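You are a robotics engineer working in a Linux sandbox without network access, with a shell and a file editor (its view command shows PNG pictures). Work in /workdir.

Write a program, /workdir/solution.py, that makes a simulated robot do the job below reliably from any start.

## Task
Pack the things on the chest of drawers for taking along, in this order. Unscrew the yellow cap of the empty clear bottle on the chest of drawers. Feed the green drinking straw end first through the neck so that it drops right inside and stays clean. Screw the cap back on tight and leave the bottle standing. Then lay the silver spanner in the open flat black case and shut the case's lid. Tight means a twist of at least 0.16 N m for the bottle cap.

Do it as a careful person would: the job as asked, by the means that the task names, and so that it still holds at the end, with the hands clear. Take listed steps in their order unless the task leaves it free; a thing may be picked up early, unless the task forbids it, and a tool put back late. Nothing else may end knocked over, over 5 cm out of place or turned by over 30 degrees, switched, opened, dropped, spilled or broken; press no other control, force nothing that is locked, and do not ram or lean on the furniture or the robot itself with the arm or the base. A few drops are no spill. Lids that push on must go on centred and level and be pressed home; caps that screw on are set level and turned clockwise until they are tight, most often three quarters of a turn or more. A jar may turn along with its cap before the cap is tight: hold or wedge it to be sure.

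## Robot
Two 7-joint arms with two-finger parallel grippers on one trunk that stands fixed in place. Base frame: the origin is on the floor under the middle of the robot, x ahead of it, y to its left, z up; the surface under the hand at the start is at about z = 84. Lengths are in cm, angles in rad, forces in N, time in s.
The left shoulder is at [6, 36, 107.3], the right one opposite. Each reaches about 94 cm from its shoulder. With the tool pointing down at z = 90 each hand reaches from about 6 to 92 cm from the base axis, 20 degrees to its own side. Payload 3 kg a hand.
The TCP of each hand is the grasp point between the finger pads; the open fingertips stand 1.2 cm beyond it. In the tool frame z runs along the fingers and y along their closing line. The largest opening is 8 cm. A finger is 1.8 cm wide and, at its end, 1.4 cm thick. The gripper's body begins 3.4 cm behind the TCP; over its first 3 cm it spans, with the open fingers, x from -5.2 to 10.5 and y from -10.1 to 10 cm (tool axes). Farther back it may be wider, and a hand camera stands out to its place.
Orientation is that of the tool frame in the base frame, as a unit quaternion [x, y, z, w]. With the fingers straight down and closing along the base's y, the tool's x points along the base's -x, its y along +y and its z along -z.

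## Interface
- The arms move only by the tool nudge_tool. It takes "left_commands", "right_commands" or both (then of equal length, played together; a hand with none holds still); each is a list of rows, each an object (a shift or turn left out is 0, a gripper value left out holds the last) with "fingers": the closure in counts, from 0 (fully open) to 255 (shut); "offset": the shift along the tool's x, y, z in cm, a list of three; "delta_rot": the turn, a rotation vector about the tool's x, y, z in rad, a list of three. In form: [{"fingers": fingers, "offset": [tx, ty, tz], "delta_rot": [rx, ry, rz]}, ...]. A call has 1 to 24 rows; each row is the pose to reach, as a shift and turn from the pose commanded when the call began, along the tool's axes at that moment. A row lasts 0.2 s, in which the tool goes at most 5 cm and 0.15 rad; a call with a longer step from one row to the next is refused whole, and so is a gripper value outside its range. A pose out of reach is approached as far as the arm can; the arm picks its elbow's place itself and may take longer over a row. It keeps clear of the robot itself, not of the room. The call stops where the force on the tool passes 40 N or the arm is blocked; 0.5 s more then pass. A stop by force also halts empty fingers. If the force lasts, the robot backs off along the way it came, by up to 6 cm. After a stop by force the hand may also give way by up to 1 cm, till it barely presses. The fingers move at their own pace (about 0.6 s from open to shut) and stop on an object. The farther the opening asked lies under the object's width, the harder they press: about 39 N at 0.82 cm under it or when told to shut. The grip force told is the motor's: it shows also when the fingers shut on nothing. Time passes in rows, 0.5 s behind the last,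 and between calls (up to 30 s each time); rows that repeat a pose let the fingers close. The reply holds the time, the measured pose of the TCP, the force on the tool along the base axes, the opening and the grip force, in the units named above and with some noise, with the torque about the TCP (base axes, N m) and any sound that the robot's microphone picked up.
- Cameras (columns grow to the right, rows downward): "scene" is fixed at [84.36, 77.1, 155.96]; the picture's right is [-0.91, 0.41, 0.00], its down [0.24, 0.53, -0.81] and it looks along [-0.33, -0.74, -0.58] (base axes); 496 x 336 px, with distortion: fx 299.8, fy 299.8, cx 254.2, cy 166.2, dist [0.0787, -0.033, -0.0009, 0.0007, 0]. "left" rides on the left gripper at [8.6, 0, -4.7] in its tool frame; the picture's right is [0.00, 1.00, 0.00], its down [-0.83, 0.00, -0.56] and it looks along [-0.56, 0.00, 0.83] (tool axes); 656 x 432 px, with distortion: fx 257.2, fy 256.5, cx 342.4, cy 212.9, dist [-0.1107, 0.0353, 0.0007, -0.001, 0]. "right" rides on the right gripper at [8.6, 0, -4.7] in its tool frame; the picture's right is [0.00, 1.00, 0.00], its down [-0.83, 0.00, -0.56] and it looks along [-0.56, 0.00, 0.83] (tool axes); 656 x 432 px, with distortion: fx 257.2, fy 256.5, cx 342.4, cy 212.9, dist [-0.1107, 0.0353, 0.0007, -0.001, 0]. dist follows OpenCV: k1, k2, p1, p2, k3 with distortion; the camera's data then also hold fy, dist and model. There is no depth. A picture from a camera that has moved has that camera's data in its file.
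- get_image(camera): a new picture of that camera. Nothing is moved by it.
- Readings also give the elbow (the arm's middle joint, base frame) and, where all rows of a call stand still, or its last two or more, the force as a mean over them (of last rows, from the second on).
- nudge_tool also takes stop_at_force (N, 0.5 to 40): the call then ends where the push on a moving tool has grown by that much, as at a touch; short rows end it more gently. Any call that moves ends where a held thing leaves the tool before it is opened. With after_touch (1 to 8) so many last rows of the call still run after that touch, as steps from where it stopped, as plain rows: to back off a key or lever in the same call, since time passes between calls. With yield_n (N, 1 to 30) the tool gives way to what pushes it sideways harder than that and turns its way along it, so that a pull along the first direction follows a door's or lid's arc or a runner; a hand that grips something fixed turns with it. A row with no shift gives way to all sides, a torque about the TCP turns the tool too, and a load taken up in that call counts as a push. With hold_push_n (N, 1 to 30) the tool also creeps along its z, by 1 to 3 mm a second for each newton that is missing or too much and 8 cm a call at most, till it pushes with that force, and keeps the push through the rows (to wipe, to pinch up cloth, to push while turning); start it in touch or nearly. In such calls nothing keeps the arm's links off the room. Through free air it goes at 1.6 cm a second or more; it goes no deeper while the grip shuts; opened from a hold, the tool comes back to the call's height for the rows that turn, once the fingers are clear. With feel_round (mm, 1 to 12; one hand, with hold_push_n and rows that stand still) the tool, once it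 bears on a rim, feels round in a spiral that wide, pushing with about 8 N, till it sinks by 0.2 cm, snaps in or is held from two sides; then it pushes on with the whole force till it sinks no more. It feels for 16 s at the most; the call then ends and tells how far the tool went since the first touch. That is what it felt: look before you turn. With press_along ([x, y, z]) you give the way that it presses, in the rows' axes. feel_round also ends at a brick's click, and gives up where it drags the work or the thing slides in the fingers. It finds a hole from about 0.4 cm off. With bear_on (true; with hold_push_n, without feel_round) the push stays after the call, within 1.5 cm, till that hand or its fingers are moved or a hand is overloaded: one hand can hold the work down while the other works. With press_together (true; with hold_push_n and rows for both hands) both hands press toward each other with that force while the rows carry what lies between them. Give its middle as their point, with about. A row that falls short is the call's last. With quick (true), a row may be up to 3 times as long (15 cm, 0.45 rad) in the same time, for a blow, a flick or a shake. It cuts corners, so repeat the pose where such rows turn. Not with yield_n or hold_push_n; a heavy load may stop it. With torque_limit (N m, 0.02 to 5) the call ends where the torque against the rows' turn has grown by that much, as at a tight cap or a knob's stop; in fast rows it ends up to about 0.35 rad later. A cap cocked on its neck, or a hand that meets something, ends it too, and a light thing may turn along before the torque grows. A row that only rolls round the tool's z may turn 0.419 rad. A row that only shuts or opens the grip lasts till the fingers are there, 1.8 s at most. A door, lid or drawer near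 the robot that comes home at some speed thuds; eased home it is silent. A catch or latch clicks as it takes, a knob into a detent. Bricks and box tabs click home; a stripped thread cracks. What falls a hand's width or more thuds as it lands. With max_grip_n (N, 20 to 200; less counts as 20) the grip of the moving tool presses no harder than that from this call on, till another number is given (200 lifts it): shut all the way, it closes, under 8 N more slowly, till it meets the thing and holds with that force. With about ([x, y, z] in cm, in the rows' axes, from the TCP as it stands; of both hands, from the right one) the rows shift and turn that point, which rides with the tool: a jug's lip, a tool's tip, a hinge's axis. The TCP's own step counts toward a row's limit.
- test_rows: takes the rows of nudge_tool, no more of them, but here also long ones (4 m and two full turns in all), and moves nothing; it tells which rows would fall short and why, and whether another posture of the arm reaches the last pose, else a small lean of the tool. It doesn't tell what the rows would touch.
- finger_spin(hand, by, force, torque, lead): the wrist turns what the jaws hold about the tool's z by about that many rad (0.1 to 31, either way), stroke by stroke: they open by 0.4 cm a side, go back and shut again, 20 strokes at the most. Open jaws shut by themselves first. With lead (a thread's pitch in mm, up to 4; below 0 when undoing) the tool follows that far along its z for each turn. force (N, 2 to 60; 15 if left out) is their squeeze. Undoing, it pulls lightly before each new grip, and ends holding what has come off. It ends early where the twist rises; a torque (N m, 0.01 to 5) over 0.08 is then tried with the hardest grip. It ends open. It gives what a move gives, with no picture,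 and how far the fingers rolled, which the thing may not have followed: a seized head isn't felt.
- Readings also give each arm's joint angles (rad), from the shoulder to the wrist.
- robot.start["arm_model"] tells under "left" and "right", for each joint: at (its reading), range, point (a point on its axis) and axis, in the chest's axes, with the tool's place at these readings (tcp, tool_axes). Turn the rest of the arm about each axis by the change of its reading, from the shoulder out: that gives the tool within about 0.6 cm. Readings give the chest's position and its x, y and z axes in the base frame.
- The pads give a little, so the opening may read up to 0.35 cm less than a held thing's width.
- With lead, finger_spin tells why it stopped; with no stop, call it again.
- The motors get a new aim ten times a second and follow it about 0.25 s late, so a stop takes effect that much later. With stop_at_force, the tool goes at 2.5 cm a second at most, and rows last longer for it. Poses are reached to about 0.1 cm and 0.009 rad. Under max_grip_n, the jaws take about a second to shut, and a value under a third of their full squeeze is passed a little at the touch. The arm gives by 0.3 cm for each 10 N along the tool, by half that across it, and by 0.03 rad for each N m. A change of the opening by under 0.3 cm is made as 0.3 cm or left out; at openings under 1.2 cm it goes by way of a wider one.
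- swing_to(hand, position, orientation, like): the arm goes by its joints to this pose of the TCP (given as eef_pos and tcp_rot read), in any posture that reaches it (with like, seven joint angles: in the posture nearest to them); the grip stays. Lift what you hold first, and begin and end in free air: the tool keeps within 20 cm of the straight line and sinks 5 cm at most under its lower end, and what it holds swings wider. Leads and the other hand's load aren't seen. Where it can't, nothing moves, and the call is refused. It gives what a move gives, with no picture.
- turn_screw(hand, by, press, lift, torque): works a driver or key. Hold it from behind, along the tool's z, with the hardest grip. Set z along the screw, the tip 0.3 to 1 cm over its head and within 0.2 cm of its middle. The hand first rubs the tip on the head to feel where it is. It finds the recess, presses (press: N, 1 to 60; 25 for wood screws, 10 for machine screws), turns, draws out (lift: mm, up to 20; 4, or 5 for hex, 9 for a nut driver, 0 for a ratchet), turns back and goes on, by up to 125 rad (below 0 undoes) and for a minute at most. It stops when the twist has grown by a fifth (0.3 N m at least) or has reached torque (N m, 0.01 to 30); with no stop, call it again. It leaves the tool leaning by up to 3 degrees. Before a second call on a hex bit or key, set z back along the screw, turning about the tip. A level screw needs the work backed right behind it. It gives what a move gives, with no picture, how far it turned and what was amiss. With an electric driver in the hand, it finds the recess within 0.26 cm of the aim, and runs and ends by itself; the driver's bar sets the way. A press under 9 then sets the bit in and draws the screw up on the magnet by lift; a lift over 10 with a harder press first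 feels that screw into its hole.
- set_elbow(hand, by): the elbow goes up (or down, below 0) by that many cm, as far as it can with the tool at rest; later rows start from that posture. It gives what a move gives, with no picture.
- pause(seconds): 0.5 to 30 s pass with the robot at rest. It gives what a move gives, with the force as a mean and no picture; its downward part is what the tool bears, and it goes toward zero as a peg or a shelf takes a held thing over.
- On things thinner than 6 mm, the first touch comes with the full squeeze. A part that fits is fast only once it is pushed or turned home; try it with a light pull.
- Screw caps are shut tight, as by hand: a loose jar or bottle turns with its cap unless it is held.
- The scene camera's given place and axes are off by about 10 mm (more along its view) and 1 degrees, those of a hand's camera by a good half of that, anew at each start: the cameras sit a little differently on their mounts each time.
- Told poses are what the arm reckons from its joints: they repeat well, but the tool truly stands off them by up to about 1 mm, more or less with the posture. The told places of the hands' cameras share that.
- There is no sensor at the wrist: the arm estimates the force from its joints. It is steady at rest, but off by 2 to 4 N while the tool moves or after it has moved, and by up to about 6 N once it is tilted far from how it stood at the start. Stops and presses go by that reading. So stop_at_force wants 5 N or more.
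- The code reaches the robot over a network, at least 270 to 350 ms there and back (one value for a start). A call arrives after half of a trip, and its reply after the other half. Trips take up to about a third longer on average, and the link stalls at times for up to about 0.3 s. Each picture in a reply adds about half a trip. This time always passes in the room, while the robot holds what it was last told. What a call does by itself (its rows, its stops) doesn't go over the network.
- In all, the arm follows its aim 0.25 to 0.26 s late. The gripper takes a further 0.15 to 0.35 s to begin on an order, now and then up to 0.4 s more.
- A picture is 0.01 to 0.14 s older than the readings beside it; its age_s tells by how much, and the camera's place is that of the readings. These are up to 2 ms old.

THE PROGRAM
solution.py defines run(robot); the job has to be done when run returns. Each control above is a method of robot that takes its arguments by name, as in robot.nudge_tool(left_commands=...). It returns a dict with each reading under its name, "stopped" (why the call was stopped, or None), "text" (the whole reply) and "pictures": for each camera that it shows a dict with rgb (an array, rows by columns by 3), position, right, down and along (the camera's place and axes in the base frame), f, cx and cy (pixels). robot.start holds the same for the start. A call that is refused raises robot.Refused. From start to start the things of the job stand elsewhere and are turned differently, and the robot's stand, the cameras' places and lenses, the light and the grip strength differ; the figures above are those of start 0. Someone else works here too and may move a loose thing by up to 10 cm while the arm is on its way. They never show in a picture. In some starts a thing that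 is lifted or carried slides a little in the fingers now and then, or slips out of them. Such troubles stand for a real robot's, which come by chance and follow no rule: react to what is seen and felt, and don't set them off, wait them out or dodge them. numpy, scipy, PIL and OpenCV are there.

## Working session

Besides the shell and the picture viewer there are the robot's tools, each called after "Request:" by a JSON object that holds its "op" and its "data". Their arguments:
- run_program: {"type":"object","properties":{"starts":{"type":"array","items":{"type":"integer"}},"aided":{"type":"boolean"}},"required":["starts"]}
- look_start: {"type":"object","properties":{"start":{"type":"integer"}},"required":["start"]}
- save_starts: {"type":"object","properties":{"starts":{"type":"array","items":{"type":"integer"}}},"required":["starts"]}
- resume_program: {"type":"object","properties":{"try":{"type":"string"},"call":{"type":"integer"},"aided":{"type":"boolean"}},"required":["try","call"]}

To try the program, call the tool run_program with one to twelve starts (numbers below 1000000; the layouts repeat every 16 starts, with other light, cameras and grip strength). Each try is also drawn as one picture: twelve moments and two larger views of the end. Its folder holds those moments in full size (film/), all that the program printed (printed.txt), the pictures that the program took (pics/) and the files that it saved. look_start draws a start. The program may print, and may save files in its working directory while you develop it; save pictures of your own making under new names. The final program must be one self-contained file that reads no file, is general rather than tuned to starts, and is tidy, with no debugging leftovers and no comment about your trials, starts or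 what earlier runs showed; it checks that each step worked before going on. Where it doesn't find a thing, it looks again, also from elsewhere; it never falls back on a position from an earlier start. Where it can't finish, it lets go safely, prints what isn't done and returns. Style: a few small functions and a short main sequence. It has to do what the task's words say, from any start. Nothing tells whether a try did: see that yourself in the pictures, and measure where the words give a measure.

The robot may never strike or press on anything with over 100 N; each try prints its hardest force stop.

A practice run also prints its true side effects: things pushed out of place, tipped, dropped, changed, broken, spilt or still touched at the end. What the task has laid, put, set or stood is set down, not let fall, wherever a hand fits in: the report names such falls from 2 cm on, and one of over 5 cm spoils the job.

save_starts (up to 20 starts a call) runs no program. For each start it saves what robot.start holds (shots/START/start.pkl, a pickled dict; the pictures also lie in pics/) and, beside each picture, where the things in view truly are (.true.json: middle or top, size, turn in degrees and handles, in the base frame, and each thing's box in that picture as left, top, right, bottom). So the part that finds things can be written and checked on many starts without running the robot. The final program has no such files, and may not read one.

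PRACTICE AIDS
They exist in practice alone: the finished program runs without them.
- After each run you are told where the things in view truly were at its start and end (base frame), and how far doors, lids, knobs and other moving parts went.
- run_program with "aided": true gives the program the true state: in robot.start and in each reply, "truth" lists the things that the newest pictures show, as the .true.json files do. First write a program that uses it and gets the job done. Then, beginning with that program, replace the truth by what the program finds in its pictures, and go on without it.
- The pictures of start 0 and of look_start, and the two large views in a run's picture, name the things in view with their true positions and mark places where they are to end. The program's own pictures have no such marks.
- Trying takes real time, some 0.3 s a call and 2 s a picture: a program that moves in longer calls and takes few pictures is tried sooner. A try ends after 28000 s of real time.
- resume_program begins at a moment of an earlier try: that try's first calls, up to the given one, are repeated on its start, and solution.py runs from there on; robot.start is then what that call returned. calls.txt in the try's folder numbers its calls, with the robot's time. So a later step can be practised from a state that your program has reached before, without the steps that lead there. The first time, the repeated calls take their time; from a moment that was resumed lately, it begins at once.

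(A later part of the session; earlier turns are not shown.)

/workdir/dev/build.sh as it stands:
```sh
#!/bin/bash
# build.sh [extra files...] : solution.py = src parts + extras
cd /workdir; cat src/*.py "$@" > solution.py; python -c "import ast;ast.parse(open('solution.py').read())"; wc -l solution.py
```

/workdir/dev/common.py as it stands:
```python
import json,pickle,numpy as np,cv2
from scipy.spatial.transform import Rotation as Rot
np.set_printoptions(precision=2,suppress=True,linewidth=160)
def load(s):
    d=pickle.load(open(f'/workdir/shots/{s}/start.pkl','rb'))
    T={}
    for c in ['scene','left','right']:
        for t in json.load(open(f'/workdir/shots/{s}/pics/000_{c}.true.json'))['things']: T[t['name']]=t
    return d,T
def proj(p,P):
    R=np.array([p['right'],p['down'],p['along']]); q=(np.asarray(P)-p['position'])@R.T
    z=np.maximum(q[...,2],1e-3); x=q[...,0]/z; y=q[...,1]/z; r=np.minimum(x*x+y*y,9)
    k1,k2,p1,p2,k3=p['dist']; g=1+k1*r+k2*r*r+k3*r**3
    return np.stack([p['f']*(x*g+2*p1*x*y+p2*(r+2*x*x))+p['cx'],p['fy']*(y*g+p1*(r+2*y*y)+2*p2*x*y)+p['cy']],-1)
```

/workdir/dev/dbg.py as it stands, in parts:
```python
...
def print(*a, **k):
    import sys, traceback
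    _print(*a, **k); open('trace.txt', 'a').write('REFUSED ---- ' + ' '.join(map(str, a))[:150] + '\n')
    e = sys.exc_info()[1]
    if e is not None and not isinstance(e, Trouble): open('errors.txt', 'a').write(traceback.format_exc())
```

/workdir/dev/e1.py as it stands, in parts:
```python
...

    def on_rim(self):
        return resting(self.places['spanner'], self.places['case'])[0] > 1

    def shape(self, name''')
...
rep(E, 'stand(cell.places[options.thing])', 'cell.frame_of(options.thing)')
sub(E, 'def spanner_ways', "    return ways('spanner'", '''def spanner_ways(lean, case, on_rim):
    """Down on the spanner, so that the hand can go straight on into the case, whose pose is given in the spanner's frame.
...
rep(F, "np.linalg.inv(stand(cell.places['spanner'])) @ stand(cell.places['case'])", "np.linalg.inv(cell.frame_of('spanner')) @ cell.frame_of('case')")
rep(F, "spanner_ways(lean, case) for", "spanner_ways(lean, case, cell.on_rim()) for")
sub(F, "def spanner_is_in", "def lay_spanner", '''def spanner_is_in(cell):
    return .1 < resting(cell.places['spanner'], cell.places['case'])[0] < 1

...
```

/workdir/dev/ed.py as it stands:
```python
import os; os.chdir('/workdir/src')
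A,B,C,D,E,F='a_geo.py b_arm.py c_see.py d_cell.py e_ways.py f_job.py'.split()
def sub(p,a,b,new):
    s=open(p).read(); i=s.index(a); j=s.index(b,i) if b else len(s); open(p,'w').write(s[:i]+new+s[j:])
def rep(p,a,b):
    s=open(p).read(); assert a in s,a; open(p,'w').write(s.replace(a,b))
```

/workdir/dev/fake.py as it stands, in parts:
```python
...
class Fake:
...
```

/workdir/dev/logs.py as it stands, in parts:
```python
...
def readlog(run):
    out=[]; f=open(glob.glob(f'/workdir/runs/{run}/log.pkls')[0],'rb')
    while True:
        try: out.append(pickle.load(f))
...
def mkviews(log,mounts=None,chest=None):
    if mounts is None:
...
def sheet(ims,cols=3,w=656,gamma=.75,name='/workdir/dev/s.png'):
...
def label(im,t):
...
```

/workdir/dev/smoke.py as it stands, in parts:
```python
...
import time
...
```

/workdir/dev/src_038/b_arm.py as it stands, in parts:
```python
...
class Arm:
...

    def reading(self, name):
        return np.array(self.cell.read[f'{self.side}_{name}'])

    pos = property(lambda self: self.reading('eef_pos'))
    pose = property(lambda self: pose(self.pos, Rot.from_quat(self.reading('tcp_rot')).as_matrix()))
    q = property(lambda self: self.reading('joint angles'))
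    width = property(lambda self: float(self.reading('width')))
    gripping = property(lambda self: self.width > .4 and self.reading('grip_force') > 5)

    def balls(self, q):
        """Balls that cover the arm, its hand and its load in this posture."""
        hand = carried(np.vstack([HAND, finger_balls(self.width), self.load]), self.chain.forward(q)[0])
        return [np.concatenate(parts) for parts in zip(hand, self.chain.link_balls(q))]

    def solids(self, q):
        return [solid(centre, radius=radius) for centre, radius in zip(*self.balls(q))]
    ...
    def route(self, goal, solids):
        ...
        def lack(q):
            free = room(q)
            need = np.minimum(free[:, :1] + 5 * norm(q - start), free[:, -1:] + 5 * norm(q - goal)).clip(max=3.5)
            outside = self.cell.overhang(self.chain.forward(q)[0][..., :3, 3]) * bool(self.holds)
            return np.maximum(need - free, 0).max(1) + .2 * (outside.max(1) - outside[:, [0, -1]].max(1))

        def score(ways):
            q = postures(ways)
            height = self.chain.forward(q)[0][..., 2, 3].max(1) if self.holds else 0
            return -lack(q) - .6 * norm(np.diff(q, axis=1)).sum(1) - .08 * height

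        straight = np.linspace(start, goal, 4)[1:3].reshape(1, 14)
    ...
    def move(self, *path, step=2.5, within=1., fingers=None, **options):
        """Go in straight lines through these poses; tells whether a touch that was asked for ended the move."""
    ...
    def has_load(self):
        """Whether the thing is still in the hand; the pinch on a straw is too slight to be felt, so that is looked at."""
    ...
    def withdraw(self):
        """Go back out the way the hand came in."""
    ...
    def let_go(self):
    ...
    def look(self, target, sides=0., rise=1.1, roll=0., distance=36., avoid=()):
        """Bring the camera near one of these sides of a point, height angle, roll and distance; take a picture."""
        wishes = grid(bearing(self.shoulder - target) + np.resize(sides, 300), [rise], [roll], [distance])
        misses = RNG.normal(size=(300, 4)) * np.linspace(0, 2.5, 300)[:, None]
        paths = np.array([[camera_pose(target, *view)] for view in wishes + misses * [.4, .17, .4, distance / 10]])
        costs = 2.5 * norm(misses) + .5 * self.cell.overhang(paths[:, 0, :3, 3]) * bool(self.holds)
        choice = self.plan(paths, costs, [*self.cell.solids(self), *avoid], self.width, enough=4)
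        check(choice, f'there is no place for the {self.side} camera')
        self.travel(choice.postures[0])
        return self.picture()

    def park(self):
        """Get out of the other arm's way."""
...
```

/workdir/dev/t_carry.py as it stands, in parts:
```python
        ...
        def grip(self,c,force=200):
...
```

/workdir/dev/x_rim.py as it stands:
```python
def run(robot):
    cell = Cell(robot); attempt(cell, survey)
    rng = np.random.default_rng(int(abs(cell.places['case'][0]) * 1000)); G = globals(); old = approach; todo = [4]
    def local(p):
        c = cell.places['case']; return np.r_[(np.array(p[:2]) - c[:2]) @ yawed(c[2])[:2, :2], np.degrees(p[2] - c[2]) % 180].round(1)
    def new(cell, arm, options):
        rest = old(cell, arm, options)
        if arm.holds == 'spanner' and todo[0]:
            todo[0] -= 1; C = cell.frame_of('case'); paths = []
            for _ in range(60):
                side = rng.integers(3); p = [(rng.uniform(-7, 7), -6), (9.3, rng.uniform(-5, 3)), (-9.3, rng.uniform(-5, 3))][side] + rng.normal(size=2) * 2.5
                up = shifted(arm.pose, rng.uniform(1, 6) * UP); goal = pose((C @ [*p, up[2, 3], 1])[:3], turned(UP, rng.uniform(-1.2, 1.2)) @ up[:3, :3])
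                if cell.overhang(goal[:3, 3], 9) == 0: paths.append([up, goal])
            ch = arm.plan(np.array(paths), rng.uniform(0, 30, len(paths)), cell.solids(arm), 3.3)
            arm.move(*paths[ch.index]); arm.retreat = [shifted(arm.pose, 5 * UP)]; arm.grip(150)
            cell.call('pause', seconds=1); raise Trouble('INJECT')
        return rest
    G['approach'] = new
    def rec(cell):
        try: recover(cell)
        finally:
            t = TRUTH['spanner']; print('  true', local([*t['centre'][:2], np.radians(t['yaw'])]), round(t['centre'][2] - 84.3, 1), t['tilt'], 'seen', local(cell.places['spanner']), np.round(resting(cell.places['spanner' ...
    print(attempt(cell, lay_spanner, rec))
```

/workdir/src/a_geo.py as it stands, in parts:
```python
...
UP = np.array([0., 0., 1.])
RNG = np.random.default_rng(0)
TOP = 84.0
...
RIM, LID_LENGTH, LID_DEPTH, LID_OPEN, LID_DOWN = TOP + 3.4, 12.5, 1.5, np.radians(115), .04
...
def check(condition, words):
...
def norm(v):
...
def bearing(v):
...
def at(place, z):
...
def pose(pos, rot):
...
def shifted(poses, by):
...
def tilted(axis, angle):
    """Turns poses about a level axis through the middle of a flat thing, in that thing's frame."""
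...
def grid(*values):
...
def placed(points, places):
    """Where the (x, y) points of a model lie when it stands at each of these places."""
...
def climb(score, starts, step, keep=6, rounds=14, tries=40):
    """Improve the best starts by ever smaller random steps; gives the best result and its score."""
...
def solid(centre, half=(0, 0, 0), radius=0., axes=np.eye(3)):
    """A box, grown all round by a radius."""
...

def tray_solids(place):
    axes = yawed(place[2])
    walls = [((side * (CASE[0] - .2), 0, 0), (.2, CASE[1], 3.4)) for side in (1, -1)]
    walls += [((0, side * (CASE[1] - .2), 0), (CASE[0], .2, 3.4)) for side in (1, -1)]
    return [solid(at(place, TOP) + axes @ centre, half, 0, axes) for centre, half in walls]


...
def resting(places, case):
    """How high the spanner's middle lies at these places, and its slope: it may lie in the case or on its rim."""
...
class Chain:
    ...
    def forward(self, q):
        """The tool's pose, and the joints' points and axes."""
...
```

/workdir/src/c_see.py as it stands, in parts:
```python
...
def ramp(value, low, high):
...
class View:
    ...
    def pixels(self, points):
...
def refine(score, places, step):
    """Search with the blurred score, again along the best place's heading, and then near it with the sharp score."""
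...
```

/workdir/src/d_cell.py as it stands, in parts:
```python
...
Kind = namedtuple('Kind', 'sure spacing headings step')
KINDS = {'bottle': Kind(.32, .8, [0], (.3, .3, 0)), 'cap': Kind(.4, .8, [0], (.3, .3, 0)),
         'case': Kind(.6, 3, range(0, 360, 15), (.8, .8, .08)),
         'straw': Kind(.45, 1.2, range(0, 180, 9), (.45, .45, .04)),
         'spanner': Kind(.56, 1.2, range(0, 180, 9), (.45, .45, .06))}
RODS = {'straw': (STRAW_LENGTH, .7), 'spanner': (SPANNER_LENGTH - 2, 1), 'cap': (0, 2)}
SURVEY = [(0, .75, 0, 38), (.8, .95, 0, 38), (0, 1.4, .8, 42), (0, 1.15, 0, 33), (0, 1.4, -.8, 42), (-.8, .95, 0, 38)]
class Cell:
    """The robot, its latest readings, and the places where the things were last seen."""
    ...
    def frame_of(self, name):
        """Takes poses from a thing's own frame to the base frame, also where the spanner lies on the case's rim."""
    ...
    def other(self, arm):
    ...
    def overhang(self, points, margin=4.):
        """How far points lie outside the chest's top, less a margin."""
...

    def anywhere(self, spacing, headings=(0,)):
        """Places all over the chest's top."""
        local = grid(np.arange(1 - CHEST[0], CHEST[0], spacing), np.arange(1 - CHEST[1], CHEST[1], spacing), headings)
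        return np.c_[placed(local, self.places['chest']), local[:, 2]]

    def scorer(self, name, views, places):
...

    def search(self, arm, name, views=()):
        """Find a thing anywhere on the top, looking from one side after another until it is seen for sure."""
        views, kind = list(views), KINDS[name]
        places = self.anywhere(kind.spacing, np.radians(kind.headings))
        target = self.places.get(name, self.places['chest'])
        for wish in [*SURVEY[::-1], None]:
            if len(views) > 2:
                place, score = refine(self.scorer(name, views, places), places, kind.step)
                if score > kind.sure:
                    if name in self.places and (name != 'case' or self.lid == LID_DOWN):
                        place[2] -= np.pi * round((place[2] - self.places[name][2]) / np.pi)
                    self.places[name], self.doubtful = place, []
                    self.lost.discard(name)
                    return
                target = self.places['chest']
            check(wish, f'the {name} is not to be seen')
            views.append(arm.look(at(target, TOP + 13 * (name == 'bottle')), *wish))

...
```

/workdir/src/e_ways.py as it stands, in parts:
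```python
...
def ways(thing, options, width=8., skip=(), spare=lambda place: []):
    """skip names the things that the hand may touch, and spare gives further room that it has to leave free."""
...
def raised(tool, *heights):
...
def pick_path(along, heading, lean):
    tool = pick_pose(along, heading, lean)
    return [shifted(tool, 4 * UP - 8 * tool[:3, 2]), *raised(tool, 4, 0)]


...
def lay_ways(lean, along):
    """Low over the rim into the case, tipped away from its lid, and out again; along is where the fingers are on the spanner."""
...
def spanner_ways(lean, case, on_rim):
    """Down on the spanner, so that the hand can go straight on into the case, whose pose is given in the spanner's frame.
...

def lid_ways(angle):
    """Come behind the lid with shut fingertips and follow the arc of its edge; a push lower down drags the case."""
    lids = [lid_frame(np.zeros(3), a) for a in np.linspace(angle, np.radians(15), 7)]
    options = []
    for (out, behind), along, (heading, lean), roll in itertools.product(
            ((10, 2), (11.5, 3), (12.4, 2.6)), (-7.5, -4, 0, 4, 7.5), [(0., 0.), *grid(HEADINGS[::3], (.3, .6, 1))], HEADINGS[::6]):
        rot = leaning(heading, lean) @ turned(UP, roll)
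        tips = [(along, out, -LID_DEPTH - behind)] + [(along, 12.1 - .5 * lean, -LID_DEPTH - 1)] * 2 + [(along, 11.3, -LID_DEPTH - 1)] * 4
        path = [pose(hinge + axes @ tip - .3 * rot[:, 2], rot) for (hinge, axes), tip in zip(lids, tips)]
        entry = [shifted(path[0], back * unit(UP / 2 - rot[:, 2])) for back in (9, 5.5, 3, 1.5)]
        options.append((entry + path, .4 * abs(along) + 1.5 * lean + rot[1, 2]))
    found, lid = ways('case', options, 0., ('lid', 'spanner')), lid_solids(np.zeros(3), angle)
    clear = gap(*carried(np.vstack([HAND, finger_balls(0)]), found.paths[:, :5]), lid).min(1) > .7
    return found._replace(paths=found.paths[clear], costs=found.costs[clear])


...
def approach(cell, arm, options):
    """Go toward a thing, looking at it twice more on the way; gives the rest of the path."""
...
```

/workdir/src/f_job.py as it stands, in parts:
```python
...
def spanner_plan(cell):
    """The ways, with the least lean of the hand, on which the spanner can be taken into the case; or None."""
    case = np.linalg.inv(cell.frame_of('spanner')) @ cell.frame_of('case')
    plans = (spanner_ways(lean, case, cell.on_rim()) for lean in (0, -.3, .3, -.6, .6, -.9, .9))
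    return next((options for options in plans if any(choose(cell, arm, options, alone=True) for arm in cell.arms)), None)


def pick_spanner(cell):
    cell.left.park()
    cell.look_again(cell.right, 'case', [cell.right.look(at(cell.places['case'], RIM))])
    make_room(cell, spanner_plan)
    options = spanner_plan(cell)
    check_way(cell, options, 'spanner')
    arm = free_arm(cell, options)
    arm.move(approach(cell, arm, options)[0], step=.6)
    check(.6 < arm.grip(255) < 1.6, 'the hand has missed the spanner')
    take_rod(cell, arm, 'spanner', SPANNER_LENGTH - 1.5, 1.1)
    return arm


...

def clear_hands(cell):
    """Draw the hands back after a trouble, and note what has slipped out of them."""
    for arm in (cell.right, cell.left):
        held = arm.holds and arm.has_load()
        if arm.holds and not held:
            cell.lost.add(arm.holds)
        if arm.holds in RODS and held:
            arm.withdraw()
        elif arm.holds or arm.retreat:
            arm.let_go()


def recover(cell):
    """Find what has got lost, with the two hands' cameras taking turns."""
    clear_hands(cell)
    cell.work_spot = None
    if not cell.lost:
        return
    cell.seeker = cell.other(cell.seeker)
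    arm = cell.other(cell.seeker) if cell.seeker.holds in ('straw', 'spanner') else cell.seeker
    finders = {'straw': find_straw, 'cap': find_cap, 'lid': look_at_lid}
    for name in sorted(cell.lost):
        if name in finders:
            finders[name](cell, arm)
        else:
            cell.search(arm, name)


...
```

```bash
cd /workdir/dev && cat > t_rim.py <<'E'
from logs import *
from fake import *
import itertools as it
def groups(run):
    log=readlog(run); V=mkviews(log)
    for k,g in it.groupby(range(len(log)),key=lambda i:(log[i]['cam'],'search<recover' in log[i]['tag'])):
        g=list(g)
        if k[1] and len(g)>2: yield log,V,g
if __name__=='__main__':
  ims=[]
  for run in sys.argv[1:]:
    for n,(log,V,g) in enumerate(groups(run)):
        if n>3: break
        cell=Cell(Fake(3,Chain)); cell.places=dict(log[g[0]]['places']); kind=KINDS['spanner']; t=log[g[-1]]['truth']['spanner']
        places=cell.anywhere(kind.spacing,np.radians(kind.headings)); tp=np.r_[t['centre'][:2],np.radians(t['yaw'])]
        views=[V[i] for i in g[:3]]; sc=cell.scorer('spanner',views,places); p,s=refine(sc,places,kind.step)
        q,st=climb(partial(sc,False),tp+np.array(kind.step)*RNG.normal(size=(100,3)),np.divide(kind.step,3),keep=2,rounds=6)
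        print(run,g[0],'tilt',t['tilt'],'z',t['centre'][2],f'best {s:.2f} off {norm(p[:2]-tp[:2]):.1f} | true {st:.2f} off {norm(q[:2]-tp[:2]):.1f}',flush=True)
        if norm(p[:2]-tp[:2])>3 and s>.5 and len(ims)<12 and n<2:
            for v in views:
                im=np.ascontiguousarray(v.rgb[:,:,::-1])
                for pl,c in ((p,(0,0,255)),(tp,(0,255,0))):
                    for u in v.pixels(np.insert(placed(grid((-8,8),(-2,2)),pl),2,TOP+.3,axis=1)): cv2.circle(im,tuple(np.clip(u,-999,999).astype(int).tolist()),3,c,-1)
                ims.append(label(im,run))
  if ims: sheet(ims,3,480)
E
python t_rim.py 047_start1 047_start3 047_start5 047_start13; grep -B3 -A1 "not got to" ../runs/047_start2/trace.txt | cut -c1-170 | head -12
```

```text
047_start1 20 tilt 160 z 86.5 best 0.70 off 44.9 | true 0.70 off 0.6
047_start1 24 tilt 160 z 86.5 best 0.41 off 58.5 | true 0.00 off 0.1
047_start1 33 tilt 18 z 86.3 best 0.88 off 0.6 | true 0.87 off 0.5
047_start1 41 tilt 165 z 86.4 best 0.93 off 0.1 | true 0.92 off 0.1
047_start3 20 tilt 90 z 85.4 best 0.33 off 32.5 | true 0.32 off 0.7
047_start3 26 tilt 90 z 85.4 best 0.77 off 40.2 | true 0.54 off 0.9
047_start3 33 tilt 90 z 85.4 best 0.58 off 1.3 | true 0.57 off 0.5
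047_start5 20 tilt 1 z 84.7 best 0.60 off 61.2 | true 0.78 off 0.2
047_start5 24 tilt 1 z 84.7 best 0.46 off 57.1 | true 0.00 off 0.3
047_start13 20 tilt 17 z 86.6 best 0.57 off 59.4 | true 0.78 off 0.7
047_start13 26 tilt 17 z 86.6 best 0.54 off 43.2 | true 0.06 off 1.2
047_start13 33 tilt 17 z 86.6 best 0.56 off 43.1 | true 0.13 off 1.5
047_start13 37 tilt 17 z 86.6 best 0.53 off 56.7 | true 0.15 off 0.3
109 t210.2 move<approach<new<pick_spanner<lay_spanner<attempt R  [70.54, -30.24, 91.68] F[-0.3, 1.0, -0.5] w3.24 g0.1 
110 t210.2 picture<picture<look_again<approach<new<pick_spanner<lay_spa R {'camera': 'right'} [70.54, -30.24, 91.68] F[-0.3, 1.0, -0.5] w3.24 g0.1  pic36
111 t213.3 move<pick_spanner<lay_spanner<attempt R  [71.82, -28.92, 89.18] F[-2.0, -3.1, 18.3] w3.19 g0.1 
REFUSED ---- lay_spanner: the right hand has not got to its aim
112 t214.4 grip<let_go<clear_hands<recover<rec<attempt R {'max_grip_n': 200} [71.83, -28.91, 89.18] F[-2.2, -2.5, 18.7] w3.21 g0.0 
--
119 t228.2 move<approach<new<pick_spanner<lay_spanner<attempt R  [70.56, -30.42, 91.48] F[0.8, 0.0, -1.7] w3.24 g0.0 
120 t228.2 picture<picture<look_again<approach<new<pick_spanner<lay_spa R {'camera': 'right'} [70.56, -30.42, 91.48] F[0.8, 0.0, -1.7] w3.24 g0.0  pic39
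121 t231.3 move<pick_spanner<lay_spanner<attempt R  [71.61, -29.31, 89.19] F[-3.3, -4.7, 17.9] w3.21 g0.0 
REFUSED ---- lay_spanner: the right hand has not got to its aim
122 t232.4 grip<let_go<clear_hands<recover<rec<attempt R {'max_grip_n': 200} [71.61, -29.3, 89.19] F[-2.9, -4.4, 18.1] w3.21 g0.0 
--
```

View /workdir/dev/s.png

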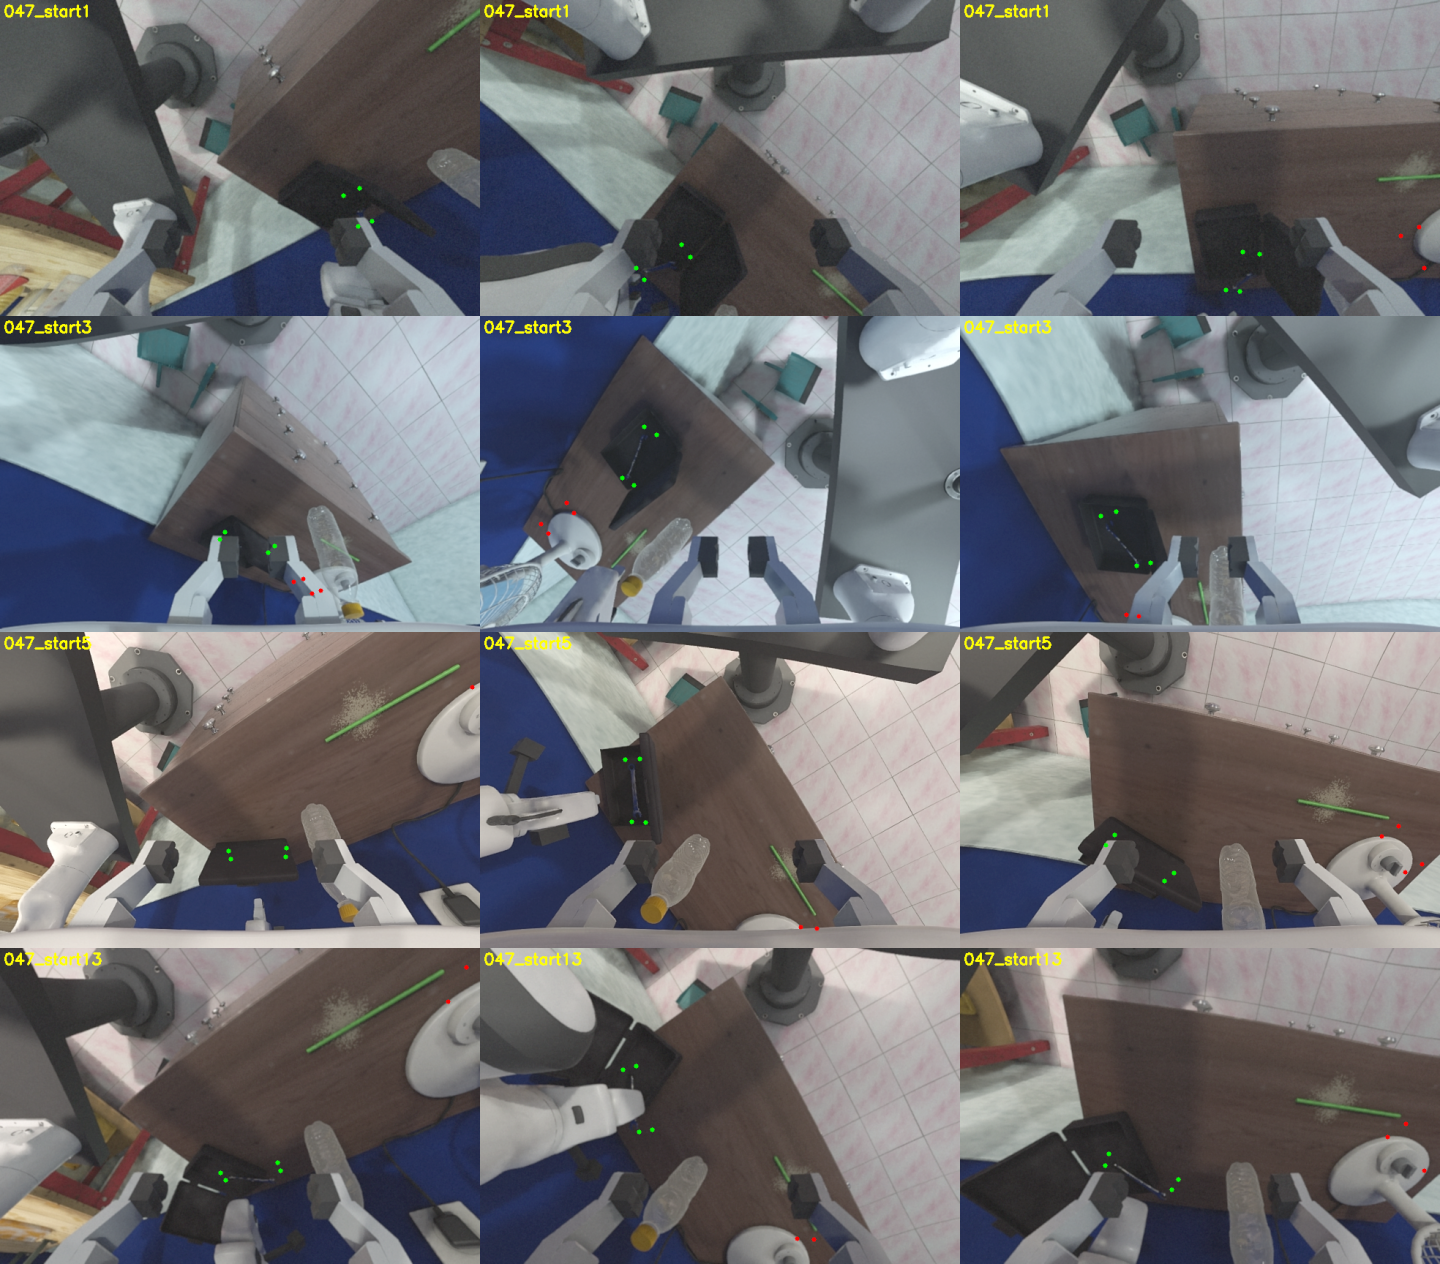

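```bash
cd /workdir/dev && python logs.py 047_start2 "[35,36,39]" 3 560 && python - <<'E'
from logs import *
log=readlog('047_start2')
for i in (14,26,28,30,35,36,38,39,42):
    l=log[i]; t=l['truth']; print(i,l['tag'][:20],l['places']['case'],t['tool case/top']['top'][:2],t['tool case/top']['t'],Rot.from_quat(l['read']['right_tcp_rot']).as_matrix()[:,[0,2]].T.ravel(),l['read']['right_wrist_force'])
E
python - <<'E'
from PIL import Image
a=Image.open('/workdir/dev/s.png'); b=Image.open('/workdir/runs/047_start2/film.png').crop((0,600,1280,1000))
s=Image.new('RGB',(a.width,a.height+400)); s.paste(a,(0,0)); s.paste(b.point(lambda v:int(255*(v/255)**.7)),(0,a.height)); s.save('/workdir/dev/s.png')
E
```

```text
Traceback (most recent call last):
  File "<stdin>", line 4, in <module>
KeyError: 'case'
```

View /workdir/dev/s.png

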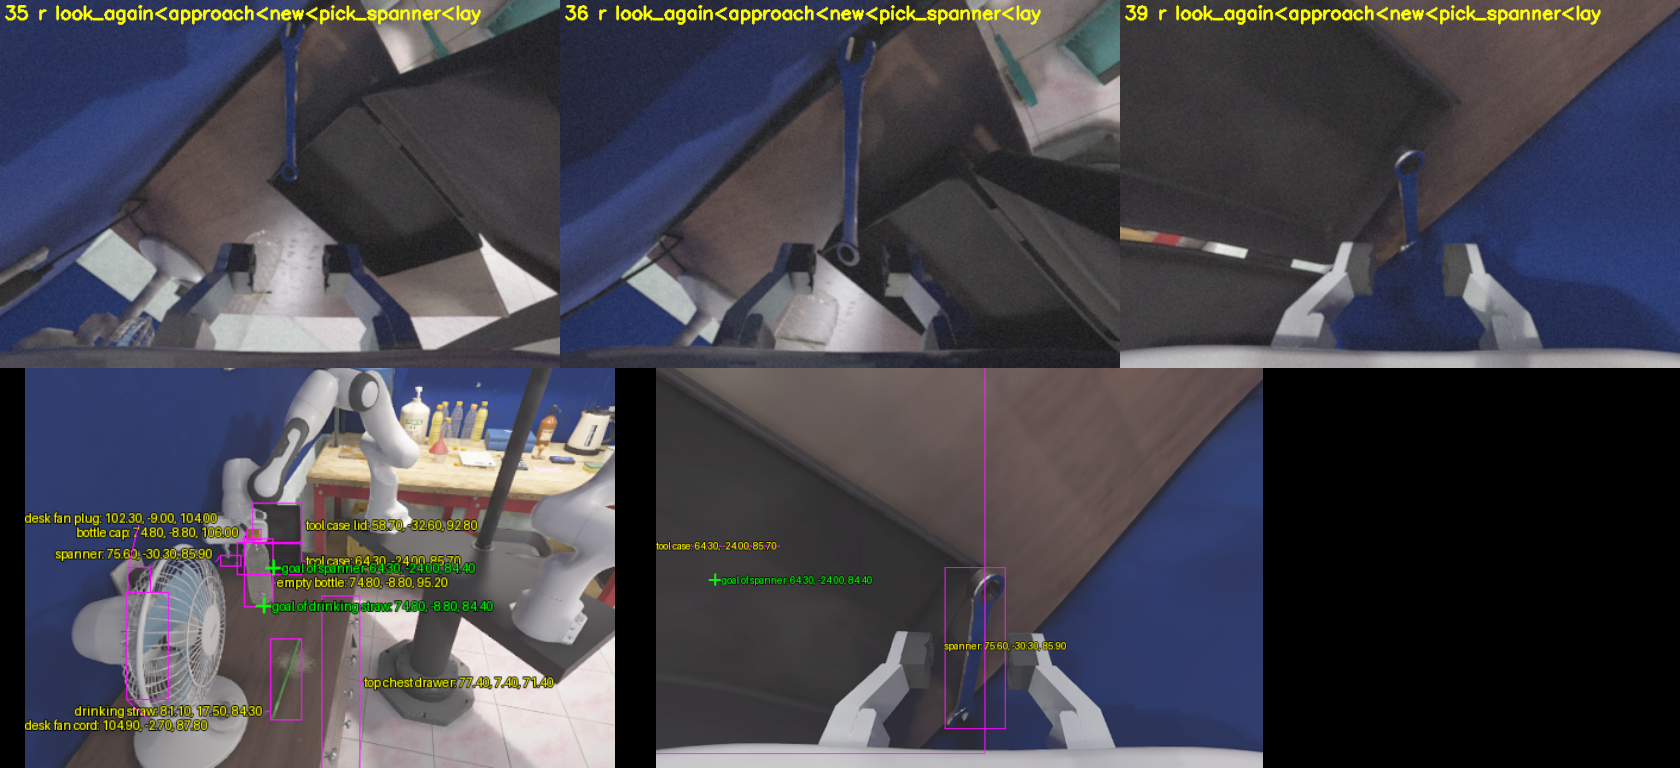

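```bash
cd /workdir/dev && python - <<'E'
from logs import *
log=readlog('047_start2')
for i in (15,19,22,23,24,25,26,27,30,33,34,35,36,37,39,42):
    l=log[i]; t=l['truth']; print(i,l['tag'][:32],l['places']['case'],t['tool case/top']['top'][:2],t['tool case/top']['yaw'],l['read']['right_eef_pos'],Rot.from_quat(l['read']['right_tcp_rot']).as_matrix()[:,2])
E
sed -n 74,80p ../runs/047_start2/trace.txt | cut -c1-150
```

```text
15 look<pick_spanner<lay_spanner<at [ 62.97 -24.05   2.56] [62.8, -23.9] 147.0 [54.77, -25.82, 113.77] [-0.12 -0.03 -0.99]
19 look_again<approach<new<lay_span [ 63.2  -24.52   2.56] [62.8, -23.9] 147.0 [64.09, -23.24, 89.96] [-0.15 -0.21 -0.97]
22 look<search<recover<rec<attempt [ 63.34 -24.69   2.55] [62.8, -23.9] 147.0 [59.78, -14.26, 100.69] [-0.24 -0.08 -0.97]
23 look<pick_spanner<lay_spanner<at [ 63.34 -24.69   2.55] [62.8, -23.9] 147.0 [55.1, -26.37, 113.74] [-0.12 -0.03 -0.99]
24 look_again<approach<new<pick_spa [ 62.98 -24.31   2.56] [62.8, -23.9] 147.0 [50.65, -15.19, 97.33] [ 0.  0. -1.]
25 look_again<approach<new<pick_spa [ 62.98 -24.31   2.56] [62.8, -23.9] 147.0 [50.75, -15.24, 89.36] [-0. -0. -1.]
26 look_again<approach<new<lay_span [ 62.98 -24.31   2.56] [62.8, -23.9] 147.0 [64.21, -22.45, 90.33] [-0.14 -0.22 -0.96]
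27 look_again<approach<new<lay_span [ 62.99 -24.24   2.57] [62.8, -23.9] 147.0 [64.06, -22.47, 89.83] [-0.14 -0.21 -0.97]
30 look<search<recover<rec<attempt [ 63.04 -24.39   2.56] [62.8, -23.9] 147.0 [45.34, -17.96, 108.04] [-0.16 -0.07 -0.98]
33 look<search<recover<rec<attempt [ 63.04 -24.39   2.56] [62.8, -23.9] 147.0 [64.92, -5.93, 107.25] [ 0.2   0.1  -0.97]
34 look<pick_spanner<lay_spanner<at [ 63.04 -24.39   2.56] [62.8, -23.9] 147.0 [54.85, -26.13, 113.8] [-0.11 -0.02 -0.99]
35 look_again<approach<new<pick_spa [ 62.86 -24.31   2.55] [62.8, -23.9] 147.0 [67.77, -29.98, 99.57] [ 0.31  0.09 -0.95]
36 look_again<approach<new<pick_spa [ 62.86 -24.31   2.55] [62.8, -23.9] 147.0 [70.54, -30.24, 91.68] [ 0.33  0.05 -0.94]
37 look<pick_spanner<lay_spanner<at [ 62.86 -24.31   2.55] [62.7, -23.9] 146.0 [54.72, -26.03, 113.73] [-0.12 -0.02 -0.99]
39 look_again<approach<new<pick_spa [ 62.84 -24.12   2.55] [62.7, -23.9] 146.0 [70.56, -30.42, 91.48] [ 0.32  0.03 -0.95]
42 look_again<approach<new<pick_spa [ 62.67 -24.09   2.56] [62.6, -23.9] 146.0 [70.42, -30.26, 91.7] [ 0.35 -0.25 -0.91]
72 t142.7 picture<picture<look_again<approach<new<pick_spanner<lay_spa R {'camera': 'right'} [50.65, -15.19, 97.33] F[0.6, 0.0, -1.4] w3.24 g0.1  pic2
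73 t145.1 move<approach<new<pick_spanner<lay_spanner<attempt R  [50.75, -15.24, 89.36] F[0.3, 0.1, 1.1] w3.24 g0.1 
74 t145.1 picture<picture<look_again<approach<new<pick_spanner<lay_spa R {'camera': 'right'} [50.75, -15.24, 89.36] F[0.3, 0.1, 1.1] w3.24 g0.1  pic25
75 t148.1 move<pick_spanner<lay_spanner<attempt R  [50.6, -15.44, 85.34] F[0.2, 0.5, 0.7] w3.24 g0.0 
76 t149.6 grip<pick_spanner<lay_spanner<attempt R {'max_grip_n': 200} [50.6, -15.44, 85.34] F[0.3, 0.4, 0.6] w0.97 g39.3 
77 t151.6 move<take_rod<pick_spanner<lay_spanner<attempt R  [50.61, -15.49, 93.3] F[1.0, -0.8, -1.4] w0.97 g39.4 
78 t154.5 swing<travel<approach<new<lay_spanner<attempt R  [51.69, -12.68, 91.68] F[-0.2, -0.2, -0.5] w0.97 g38.9  dq0.02
```

```bash
cd /workdir/dev && cat > e2.py <<'E'
from ed import *
rep(A, "def tray_solids(place):", "def tray_solids(place, margin=0.):")
rep(A, "return [solid(at(place, TOP) + axes @ centre, half, 0, axes) for centre, half in walls]", "return [solid(at(place, TOP) + axes @ centre, half, margin, axes) for centre, half in walls]")
rep(B, "self.width > .4 and", "self.width > .15 and")
rep(E, "*raised(tool, 4, 0)]\n", "*raised(tool, 4, 2, 0)]\n")
sub(E, 'def spanner_ways', "def lid_ways", '''def spanner_ways(cell, lean):
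    """Down on the spanner, so that the hand can go straight on into the case.

    A spanner on the case's rim has room under it, so there the fingers go deeper and may tip aside.
    """
    options, lay, on_rim = [], lay_ways(lean, 0), cell.spanner_lift() > 1
    case = np.linalg.inv(cell.frame_of('spanner')) @ cell.frame_of('case')
    for along, heading, tip in grid((0, -1.5, 1.5, -3.2, 3.2), (0, np.pi), (0, -.35, .35) if on_rim else [0]):
        pick = tilted((1, 0, 0), tip) @ shifted(pick_path(along, heading, lean), -.6 * on_rim * UP)
        for i in RNG.choice(len(lay.paths), 24, replace=False):
            turn = Rot.from_matrix((np.linalg.inv(pick[0]) @ case @ lay.paths[i, 0])[:3, :3]).magnitude()
            options.append(([*pick, *case @ lay.paths[i]], 1.5 * abs(along) + 6 * abs(tip) + turn + lay.costs[i]))
    return ways('spanner', options, 3.3 - .7 * on_rim, ('spanner',), lambda _: tray_solids(cell.places['case'], .5 * on_rim))


''')
rep(D, '''    def on_rim(self):
        return resting(self.places['spanner'], self.places['case'])[0] > 1
''', '''    def spanner_lift(self):
        return resting(self.places['spanner'], self.places['case'])[0]
''')
rep(F, "    case = np.linalg.inv(cell.frame_of('spanner')) @ cell.frame_of('case')\n", "")
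rep(F, "spanner_ways(lean, case, cell.on_rim())", "spanner_ways(cell, lean)")
rep(F, ".1 < resting(cell.places['spanner'], cell.places['case'])[0] < 1", ".1 < cell.spanner_lift() < 1")
rep(F, "arm.move(approach(cell, arm, options)[0], step=.6)", "arm.move(approach(cell, arm, options)[1], step=.6)")
rep(F, "check(.6 < arm.grip(255) < 1.6", "check(.2 < arm.grip(255) < 1.6")
rep(D, '''        target = self.places.get(name, self.places['chest'])
        for wish in [*SURVEY[::-1], None]:
            if len(views) > 2:
                place, score = refine(self.scorer(name, views, places), places, kind.step)
''', '''        target = self.places.get(name, self.places['chest'])
        for wish in [*SURVEY[::-1], None]:
            if len(views) > 2:
                place, score = refine(partial(self.likelihood, name, self.scorer(name, views, places)), places, kind.step)
''')
rep(D, '''                target = self.places['chest']
            check(wish''', '''            if len(views) > 4:
                target = self.places['chest']
            check(wish''')
rep(D, '''    def search(self''', '''    def likelihood(self, name, score, blurred, places):
        """The score, lessened far from where the thing last was."""
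        far = norm((places - self.places.get(name, places))[:, :2]) - 15
        return score(blurred, places) * (1 - ramp(far, 0, 25) / 3)

    def search(self''')
rep(D, "'spanner': Kind(.56,", "'spanner': Kind(.52,")
sub(F, "def clear_hands", "    finders =", '''def clear_hands(cell):
    """Draw the hands back after a trouble, and note what has slipped out of them."""
    for arm in (cell.right, cell.left):
        held = arm.holds and arm.has_load()
        if arm.holds and not held:
            cell.lost.add(arm.holds)
            cell.places[arm.holds] = at(arm.pos, bearing(arm.pose[:3, 0]))
        if arm.holds in RODS and held:
            arm.withdraw()
        elif arm.holds or arm.retreat:
            arm.let_go()
            cell.seeker = arm


def recover(cell):
    """Find what has got lost, with the two hands' cameras taking turns."""
    clear_hands(cell)
    cell.work_spot = None
    if not cell.lost:
        return
    arm = cell.other(cell.seeker) if cell.seeker.holds in ('straw', 'spanner') else cell.seeker
    cell.seeker = cell.other(arm)
    if not cell.seeker.holds:
        cell.seeker.park()
''')
rep(B, '''            height = self.chain.forward(q)[0][..., 2, 3].max(1) if self.holds else 0
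            return -lack(q) - .6 * norm(np.diff(q, axis=1)).sum(1) - .08 * height
''', '''            height = self.chain.forward(q)[0][..., 2, 3].max(1) if self.holds else 0
            return -lack(q) - .6 * norm(np.diff(q, axis=1)).sum(1) - .08 * height
''')
rep(B, '''            outside = self.cell.overhang(self.chain.forward(q)[0][..., :3, 3]) * bool(self.holds)
            return np.maximum(need - free, 0).max(1) + .2 * (outside.max(1) - outside[:, [0, -1]].max(1))''',
'''            hazard = self.cell.hazard(self.holds, self.chain.forward(q)[0][..., :3, 3])
            return np.maximum(need - free, 0).max(1) + .2 * (hazard.max(1) - hazard[:, [0, -1]].max(1))''')
rep(B, ".5 * self.cell.overhang(paths[:, 0, :3, 3]) * bool(self.holds)", ".5 * self.cell.hazard(self.holds, paths[:, 0, :3, 3])")
rep(D, '''    def anywhere(self''', '''    def hazard(self, load, points):
        """How bad it is to carry a load at these points: beyond the top, or high over the case."""
        if not load:
            return np.zeros(points.shape[:-1])
        over_case = ramp(norm(points[..., :2] - self.places['case'][:2]), 13, 8)
        return self.overhang(points) + over_case * np.clip(points[..., 2] - RIM - 2, 0, 10)

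    def anywhere(self''')
E
python t_carry.py > t0.txt; python e2.py && ./build.sh dev/dbg.py && (python t_carry.py > t1.txt & python smoke.py | head -5; wait); paste <(sed 's/ r along[^z]*//g; s/ cpu[0-9]*//g' t0.txt) <(sed 's/ r along[^z]*//g; s/ cpu[0-9]*//g' t1.txt)
```

```text
1661 solution.py
bottle [58.62 11.53  0.  ] 3.1
case [67.9  -9.5   0.62] 8.8
straw [77.57 20.94  0.79] 2.0
spanner [44.39 -3.9   1.03] 9.0
[73.34 14.94  1.15]
0 zin6.1zmax96 len35 over0 dq2.9 | zin15.4zmax103 len45 over0 dq2.9	0 zin5.5zmax93 len42 over0 dq2.9 | zin5.5zmax95 len38 over0 dq2.9
1 zin5.6zmax93 len21 over0 dq2.4 | zin5.7zmax93 len21 over0 dq2.4	1 zin6.6zmax93 len22 over0 dq2.4 | zin6.0zmax93 len21 over0 dq2.4
2 zin5.7zmax93 len34 over0 dq1.4 | zin6.4zmax93 len28 over0 dq1.4	2 zin5.5zmax93 len29 over0 dq1.4 | zin5.6zmax93 len25 over0 dq1.4
3 zin13.5zmax103 len42 over0 dq2.3 | zin8.3zmax98 len38 over0 dq2.1	3 zin6.1zmax93 len43 over0 dq2.1 | zin5.5zmax94 len41 over0 dq2.1
4 zin6.8zmax93 len17 over0 dq2.1 | zin7.4zmax93 len27 over0 dq2.3	4 zin6.8zmax93 len18 over0 dq2.1 | zin6.7zmax93 len17 over0 dq2.3
5 zin15.0zmax103 len43 over0 dq1.6 | zin17.5zmax104 len48 over0 dq1.5	5 zin15.1zmax103 len47 over0 dq1.6 | zin16.3zmax103 len51 over0 dq1.5
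6 zin7.8zmax101 len44 over0 dq1.9 | zin6.9zmax100 len45 over0 dq1.8	6 zin6.1zmax100 len51 over0 dq1.9 | zin6.1zmax102 len51 over0 dq1.9
7 zin5.4zmax93 len20 over0 dq1.0 | zin5.5zmax93 len20 over0 dq1.0	7 zin5.9zmax93 len22 over0 dq0.9 | zin5.4zmax93 len20 over0 dq1.0
8 zin8.7zmax100 len39 over0 dq3.0 | zin7.9zmax100 len38 over0 dq2.9	8 zin5.4zmax95 len50 over0 dq3.0 | zin5.9zmax93 len46 over0 dq3.0
9 zin5.9zmax93 len11 over0 dq1.3 | zin5.9zmax93 len11 over0 dq1.3	9 zin5.8zmax93 len11 over0 dq1.3 | zin5.9zmax93 len11 over0 dq1.3
10 zin9.4zmax103 len34 over0 dq3.0 | zin7.4zmax102 len36 over0 dq2.9	10 zin5.1zmax94 len39 over0 dq2.9 | zin6.3zmax113 len56 over0 dq2.9
11 zin18.5zmax104 len51 over0 dq3.8 | zin9.0zmax102 len50 over0 dq3.8	11 zin19.1zmax104 len59 over0 dq3.8 | zin5.1zmax111 len71 over1 dq3.7
12 zin5.9zmax93 len12 over0 dq1.3 | zin5.9zmax93 len12 over0 dq1.3	12 zin5.9zmax93 len12 over0 dq1.3 | zin5.9zmax93 len12 over0 dq1.3
13 zin5.7zmax93 len23 over0 dq1.8 | zin5.4zmax93 len20 over0 dq1.8	13 zin5.4zmax93 len36 over0 dq1.8 | zin5.4zmax94 len35 over0 dq1.8
14 zin6.2zmax93 len22 over0 dq2.1 | zin6.9zmax93 len24 over0 dq2.1	14 zin6.1zmax94 len37 over0 dq1.9 | zin6.2zmax93 len22 over0 dq1.8
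15 zin5.5zmax93 len25 over0 dq2.5 | zin6.2zmax93 len27 over0 dq2.5	15 zin6.4zmax93 len25 over0 dq2.5 | zin5.6zmax93 len25 over0 dq2.5
```

```bash
cd /workdir/dev && cat > e3.py <<'E'
from ed import *
sub(D, '''    def hazard(self''', '''    def anywhere(self''', '''    def hazard(self, load, points):
        """How bad it is to carry a load at these points: beyond the top or, for the spanner, high over the case."""
        hazard = self.overhang(points) * bool(load)
        if load == 'spanner':
            hazard += ramp(norm(points[..., :2] - self.places['case'][:2]), 13, 8) * np.clip(points[..., 2] - RIM - 3, 0, 10)
        return hazard

''')
E
python e3.py; sed -i "s/p,s=refine(sc,places,kind.step)/cell.places['spanner']=tp+[3,2,0]; p,s=refine(partial(cell.likelihood,'spanner',sc),places,kind.step)/" t_rim.py
cat > t_sp.py <<'E'
from logs import *
from fake import *
for r in sorted(glob.glob('/workdir/runs/03[357]_*/log.pkls')+glob.glob('/workdir/runs/047_*/log.pkls'))[int(sys.argv[1])::int(sys.argv[2])]:
    run=r.split('/')[-2]; log=readlog(run); V=mkviews(log[:15],{l['cam']:l['mount'] for l in log},log[-1]['places']['chest'])
    cell=Cell(Fake(3,Chain)); cell.places=dict(log[15]['places']); kind=KINDS['spanner']; tp=cell.places['spanner']
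    places=cell.anywhere(kind.spacing,np.radians(kind.headings)); views=V[:2]+V[3:15]
    sc=cell.scorer('spanner',views,places); p,s=refine(sc,places,kind.step)
    q,s2=refine(lambda b,t:sc(b,t)-(norm(t[:,:2]-tp[:2])<12),places[::2],kind.step)
    print(f'{run[4:]} {s:.2f} off{norm(p[:2]-tp[:2]):.1f} rival{s2:.2f}',end='; ',flush=True)
E
python t_sp.py 0 2 > t0.txt & python t_rim.py 047_start0 047_start1 047_start3 047_start5 047_start13; python t_sp.py 1 4; wait; cat t0.txt
```

```text
047_start0 20 tilt 110 z 86.9 best 0.39 off 30.0 | true 0.33 off 0.4
047_start0 26 tilt 110 z 86.9 best 0.49 off 2.4 | true 0.46 off 0.8
047_start0 32 tilt 110 z 86.9 best 0.40 off 30.3 | true 0.34 off 0.4
047_start0 38 tilt 110 z 86.9 best 0.53 off 1.6 | true 0.54 off 0.8
047_start1 20 tilt 160 z 86.5 best 0.70 off 1.0 | true 0.70 off 0.6
047_start1 24 tilt 160 z 86.5 best 0.27 off 58.5 | true 0.00 off 0.4
047_start1 33 tilt 18 z 86.3 best 0.88 off 0.6 | true 0.88 off 0.7
047_start1 41 tilt 165 z 86.4 best 0.93 off 0.1 | true 0.92 off 0.1
047_start3 20 tilt 90 z 85.4 best 0.27 off 32.6 | true 0.33 off 0.8
047_start3 26 tilt 90 z 85.4 best 0.55 off 40.1 | true 0.54 off 0.9
047_start3 33 tilt 90 z 85.4 best 0.58 off 1.3 | true 0.57 off 0.5
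047_start5 20 tilt 1 z 84.7 best 0.78 off 0.3 | true 0.77 off 0.2
047_start5 24 tilt 1 z 84.7 best 0.31 off 57.1 | true 0.00 off 0.1
047_start13 20 tilt 17 z 86.6 best 0.78 off 0.7 | true 0.78 off 0.7
047_start13 26 tilt 17 z 86.6 best 0.36 off 43.2 | true 0.02 off 1.2
047_start13 33 tilt 17 z 86.6 best 0.49 off 13.8 | true 0.14 off 0.9
047_start13 37 tilt 17 z 86.6 best 0.34 off 54.1 | true 0.15 off 0.2
start35 0.78 off0.0 rival0.42; start43 0.87 off0.0 rival0.40; start19 0.72 off0.0 rival0.42; start39 0.94 off0.0 rival0.40; start42 0.80 off0.0 rival0.44; start44 0.92 off0.0 rival0.45; start46 0.88 off0.0 rival0.38; start48 0.85 off0.0 rival0.43; start49 0.75 off0.0 rival0.39; start51 0.83 off0.0 rival0.45; start53 0.87 off0.0 rival0.37; start55 0.91 off0.0 rival0.43; start57 0.88 off0.0 rival0.44; start59 0.75 off0.0 rival0.42; start61 0.88 off0.0 rival0.43; start64 0.84 off0.0 rival0.44; start67 0.85 off0.0 rival0.44; start69 0.82 off0.0 rival0.44; start74 0.78 off0.0 rival0.42; start0 0.87 off0.0 rival0.40; start13 0.88 off0.0 rival0.46; start3 0.64 off0.0 rival0.44; start5 0.86 off0.0 rival0.43; Traceback (most recent call last):
  File "/workdir/dev/t_sp.py", line 5, in <module>
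    cell=Cell(Fake(3,Chain)); cell.places=dict(log[15]['places']); kind=KINDS['spanner']; tp=cell.places['spanner']
                                                                                             ~~~~~~~~~~~^^^^^^^^^^^
KeyError: 'spanner'
```

```bash
cd /workdir/dev && cat > e4.py <<'E'
from ed import *
sub(D, '''    def likelihood(self''', '''    def search(self''', '''    def likelihood(self, name, score, blurred, places):
        """The score, lessened far from where the thing last was, and at the fan's bright foot."""
        from_last, from_fan = (norm((places - self.places.get(thing, places))[:, :2]) for thing in (name, 'fan'))
        return score(blurred, places) * (1 - ramp(from_last, 15, 40) / 4 - ramp(from_fan, 16, 13) / 3)

''')
E
python e4.py; python t_rim.py 047_start3 | head -3; python t_sp.py 4 12; sed -i 's/(rng.uniform(-7, 7), -6), (9.3, rng.uniform(-5, 3)), (-9.3,/(rng.uniform(-7, 7), -8), (10.3, rng.uniform(-5, 3)), (-10.3,/; s/todo = \[4\]/todo = [3]/' x_rim.py; ./build.sh dev/dbg.py dev/x_rim.py
```

```text
047_start3 20 tilt 90 z 85.4 best 0.32 off 16.2 | true 0.33 off 0.8
047_start3 26 tilt 90 z 85.4 best 0.55 off 1.2 | true 0.52 off 0.9
047_start3 33 tilt 90 z 85.4 best 0.58 off 1.3 | true 0.58 off 0.7
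start42 0.80 off0.0 rival0.44; start53 0.87 off0.0 rival0.37; start67 0.85 off0.0 rival0.44; start5 0.86 off0.0 rival0.43; 1685 solution.py
```

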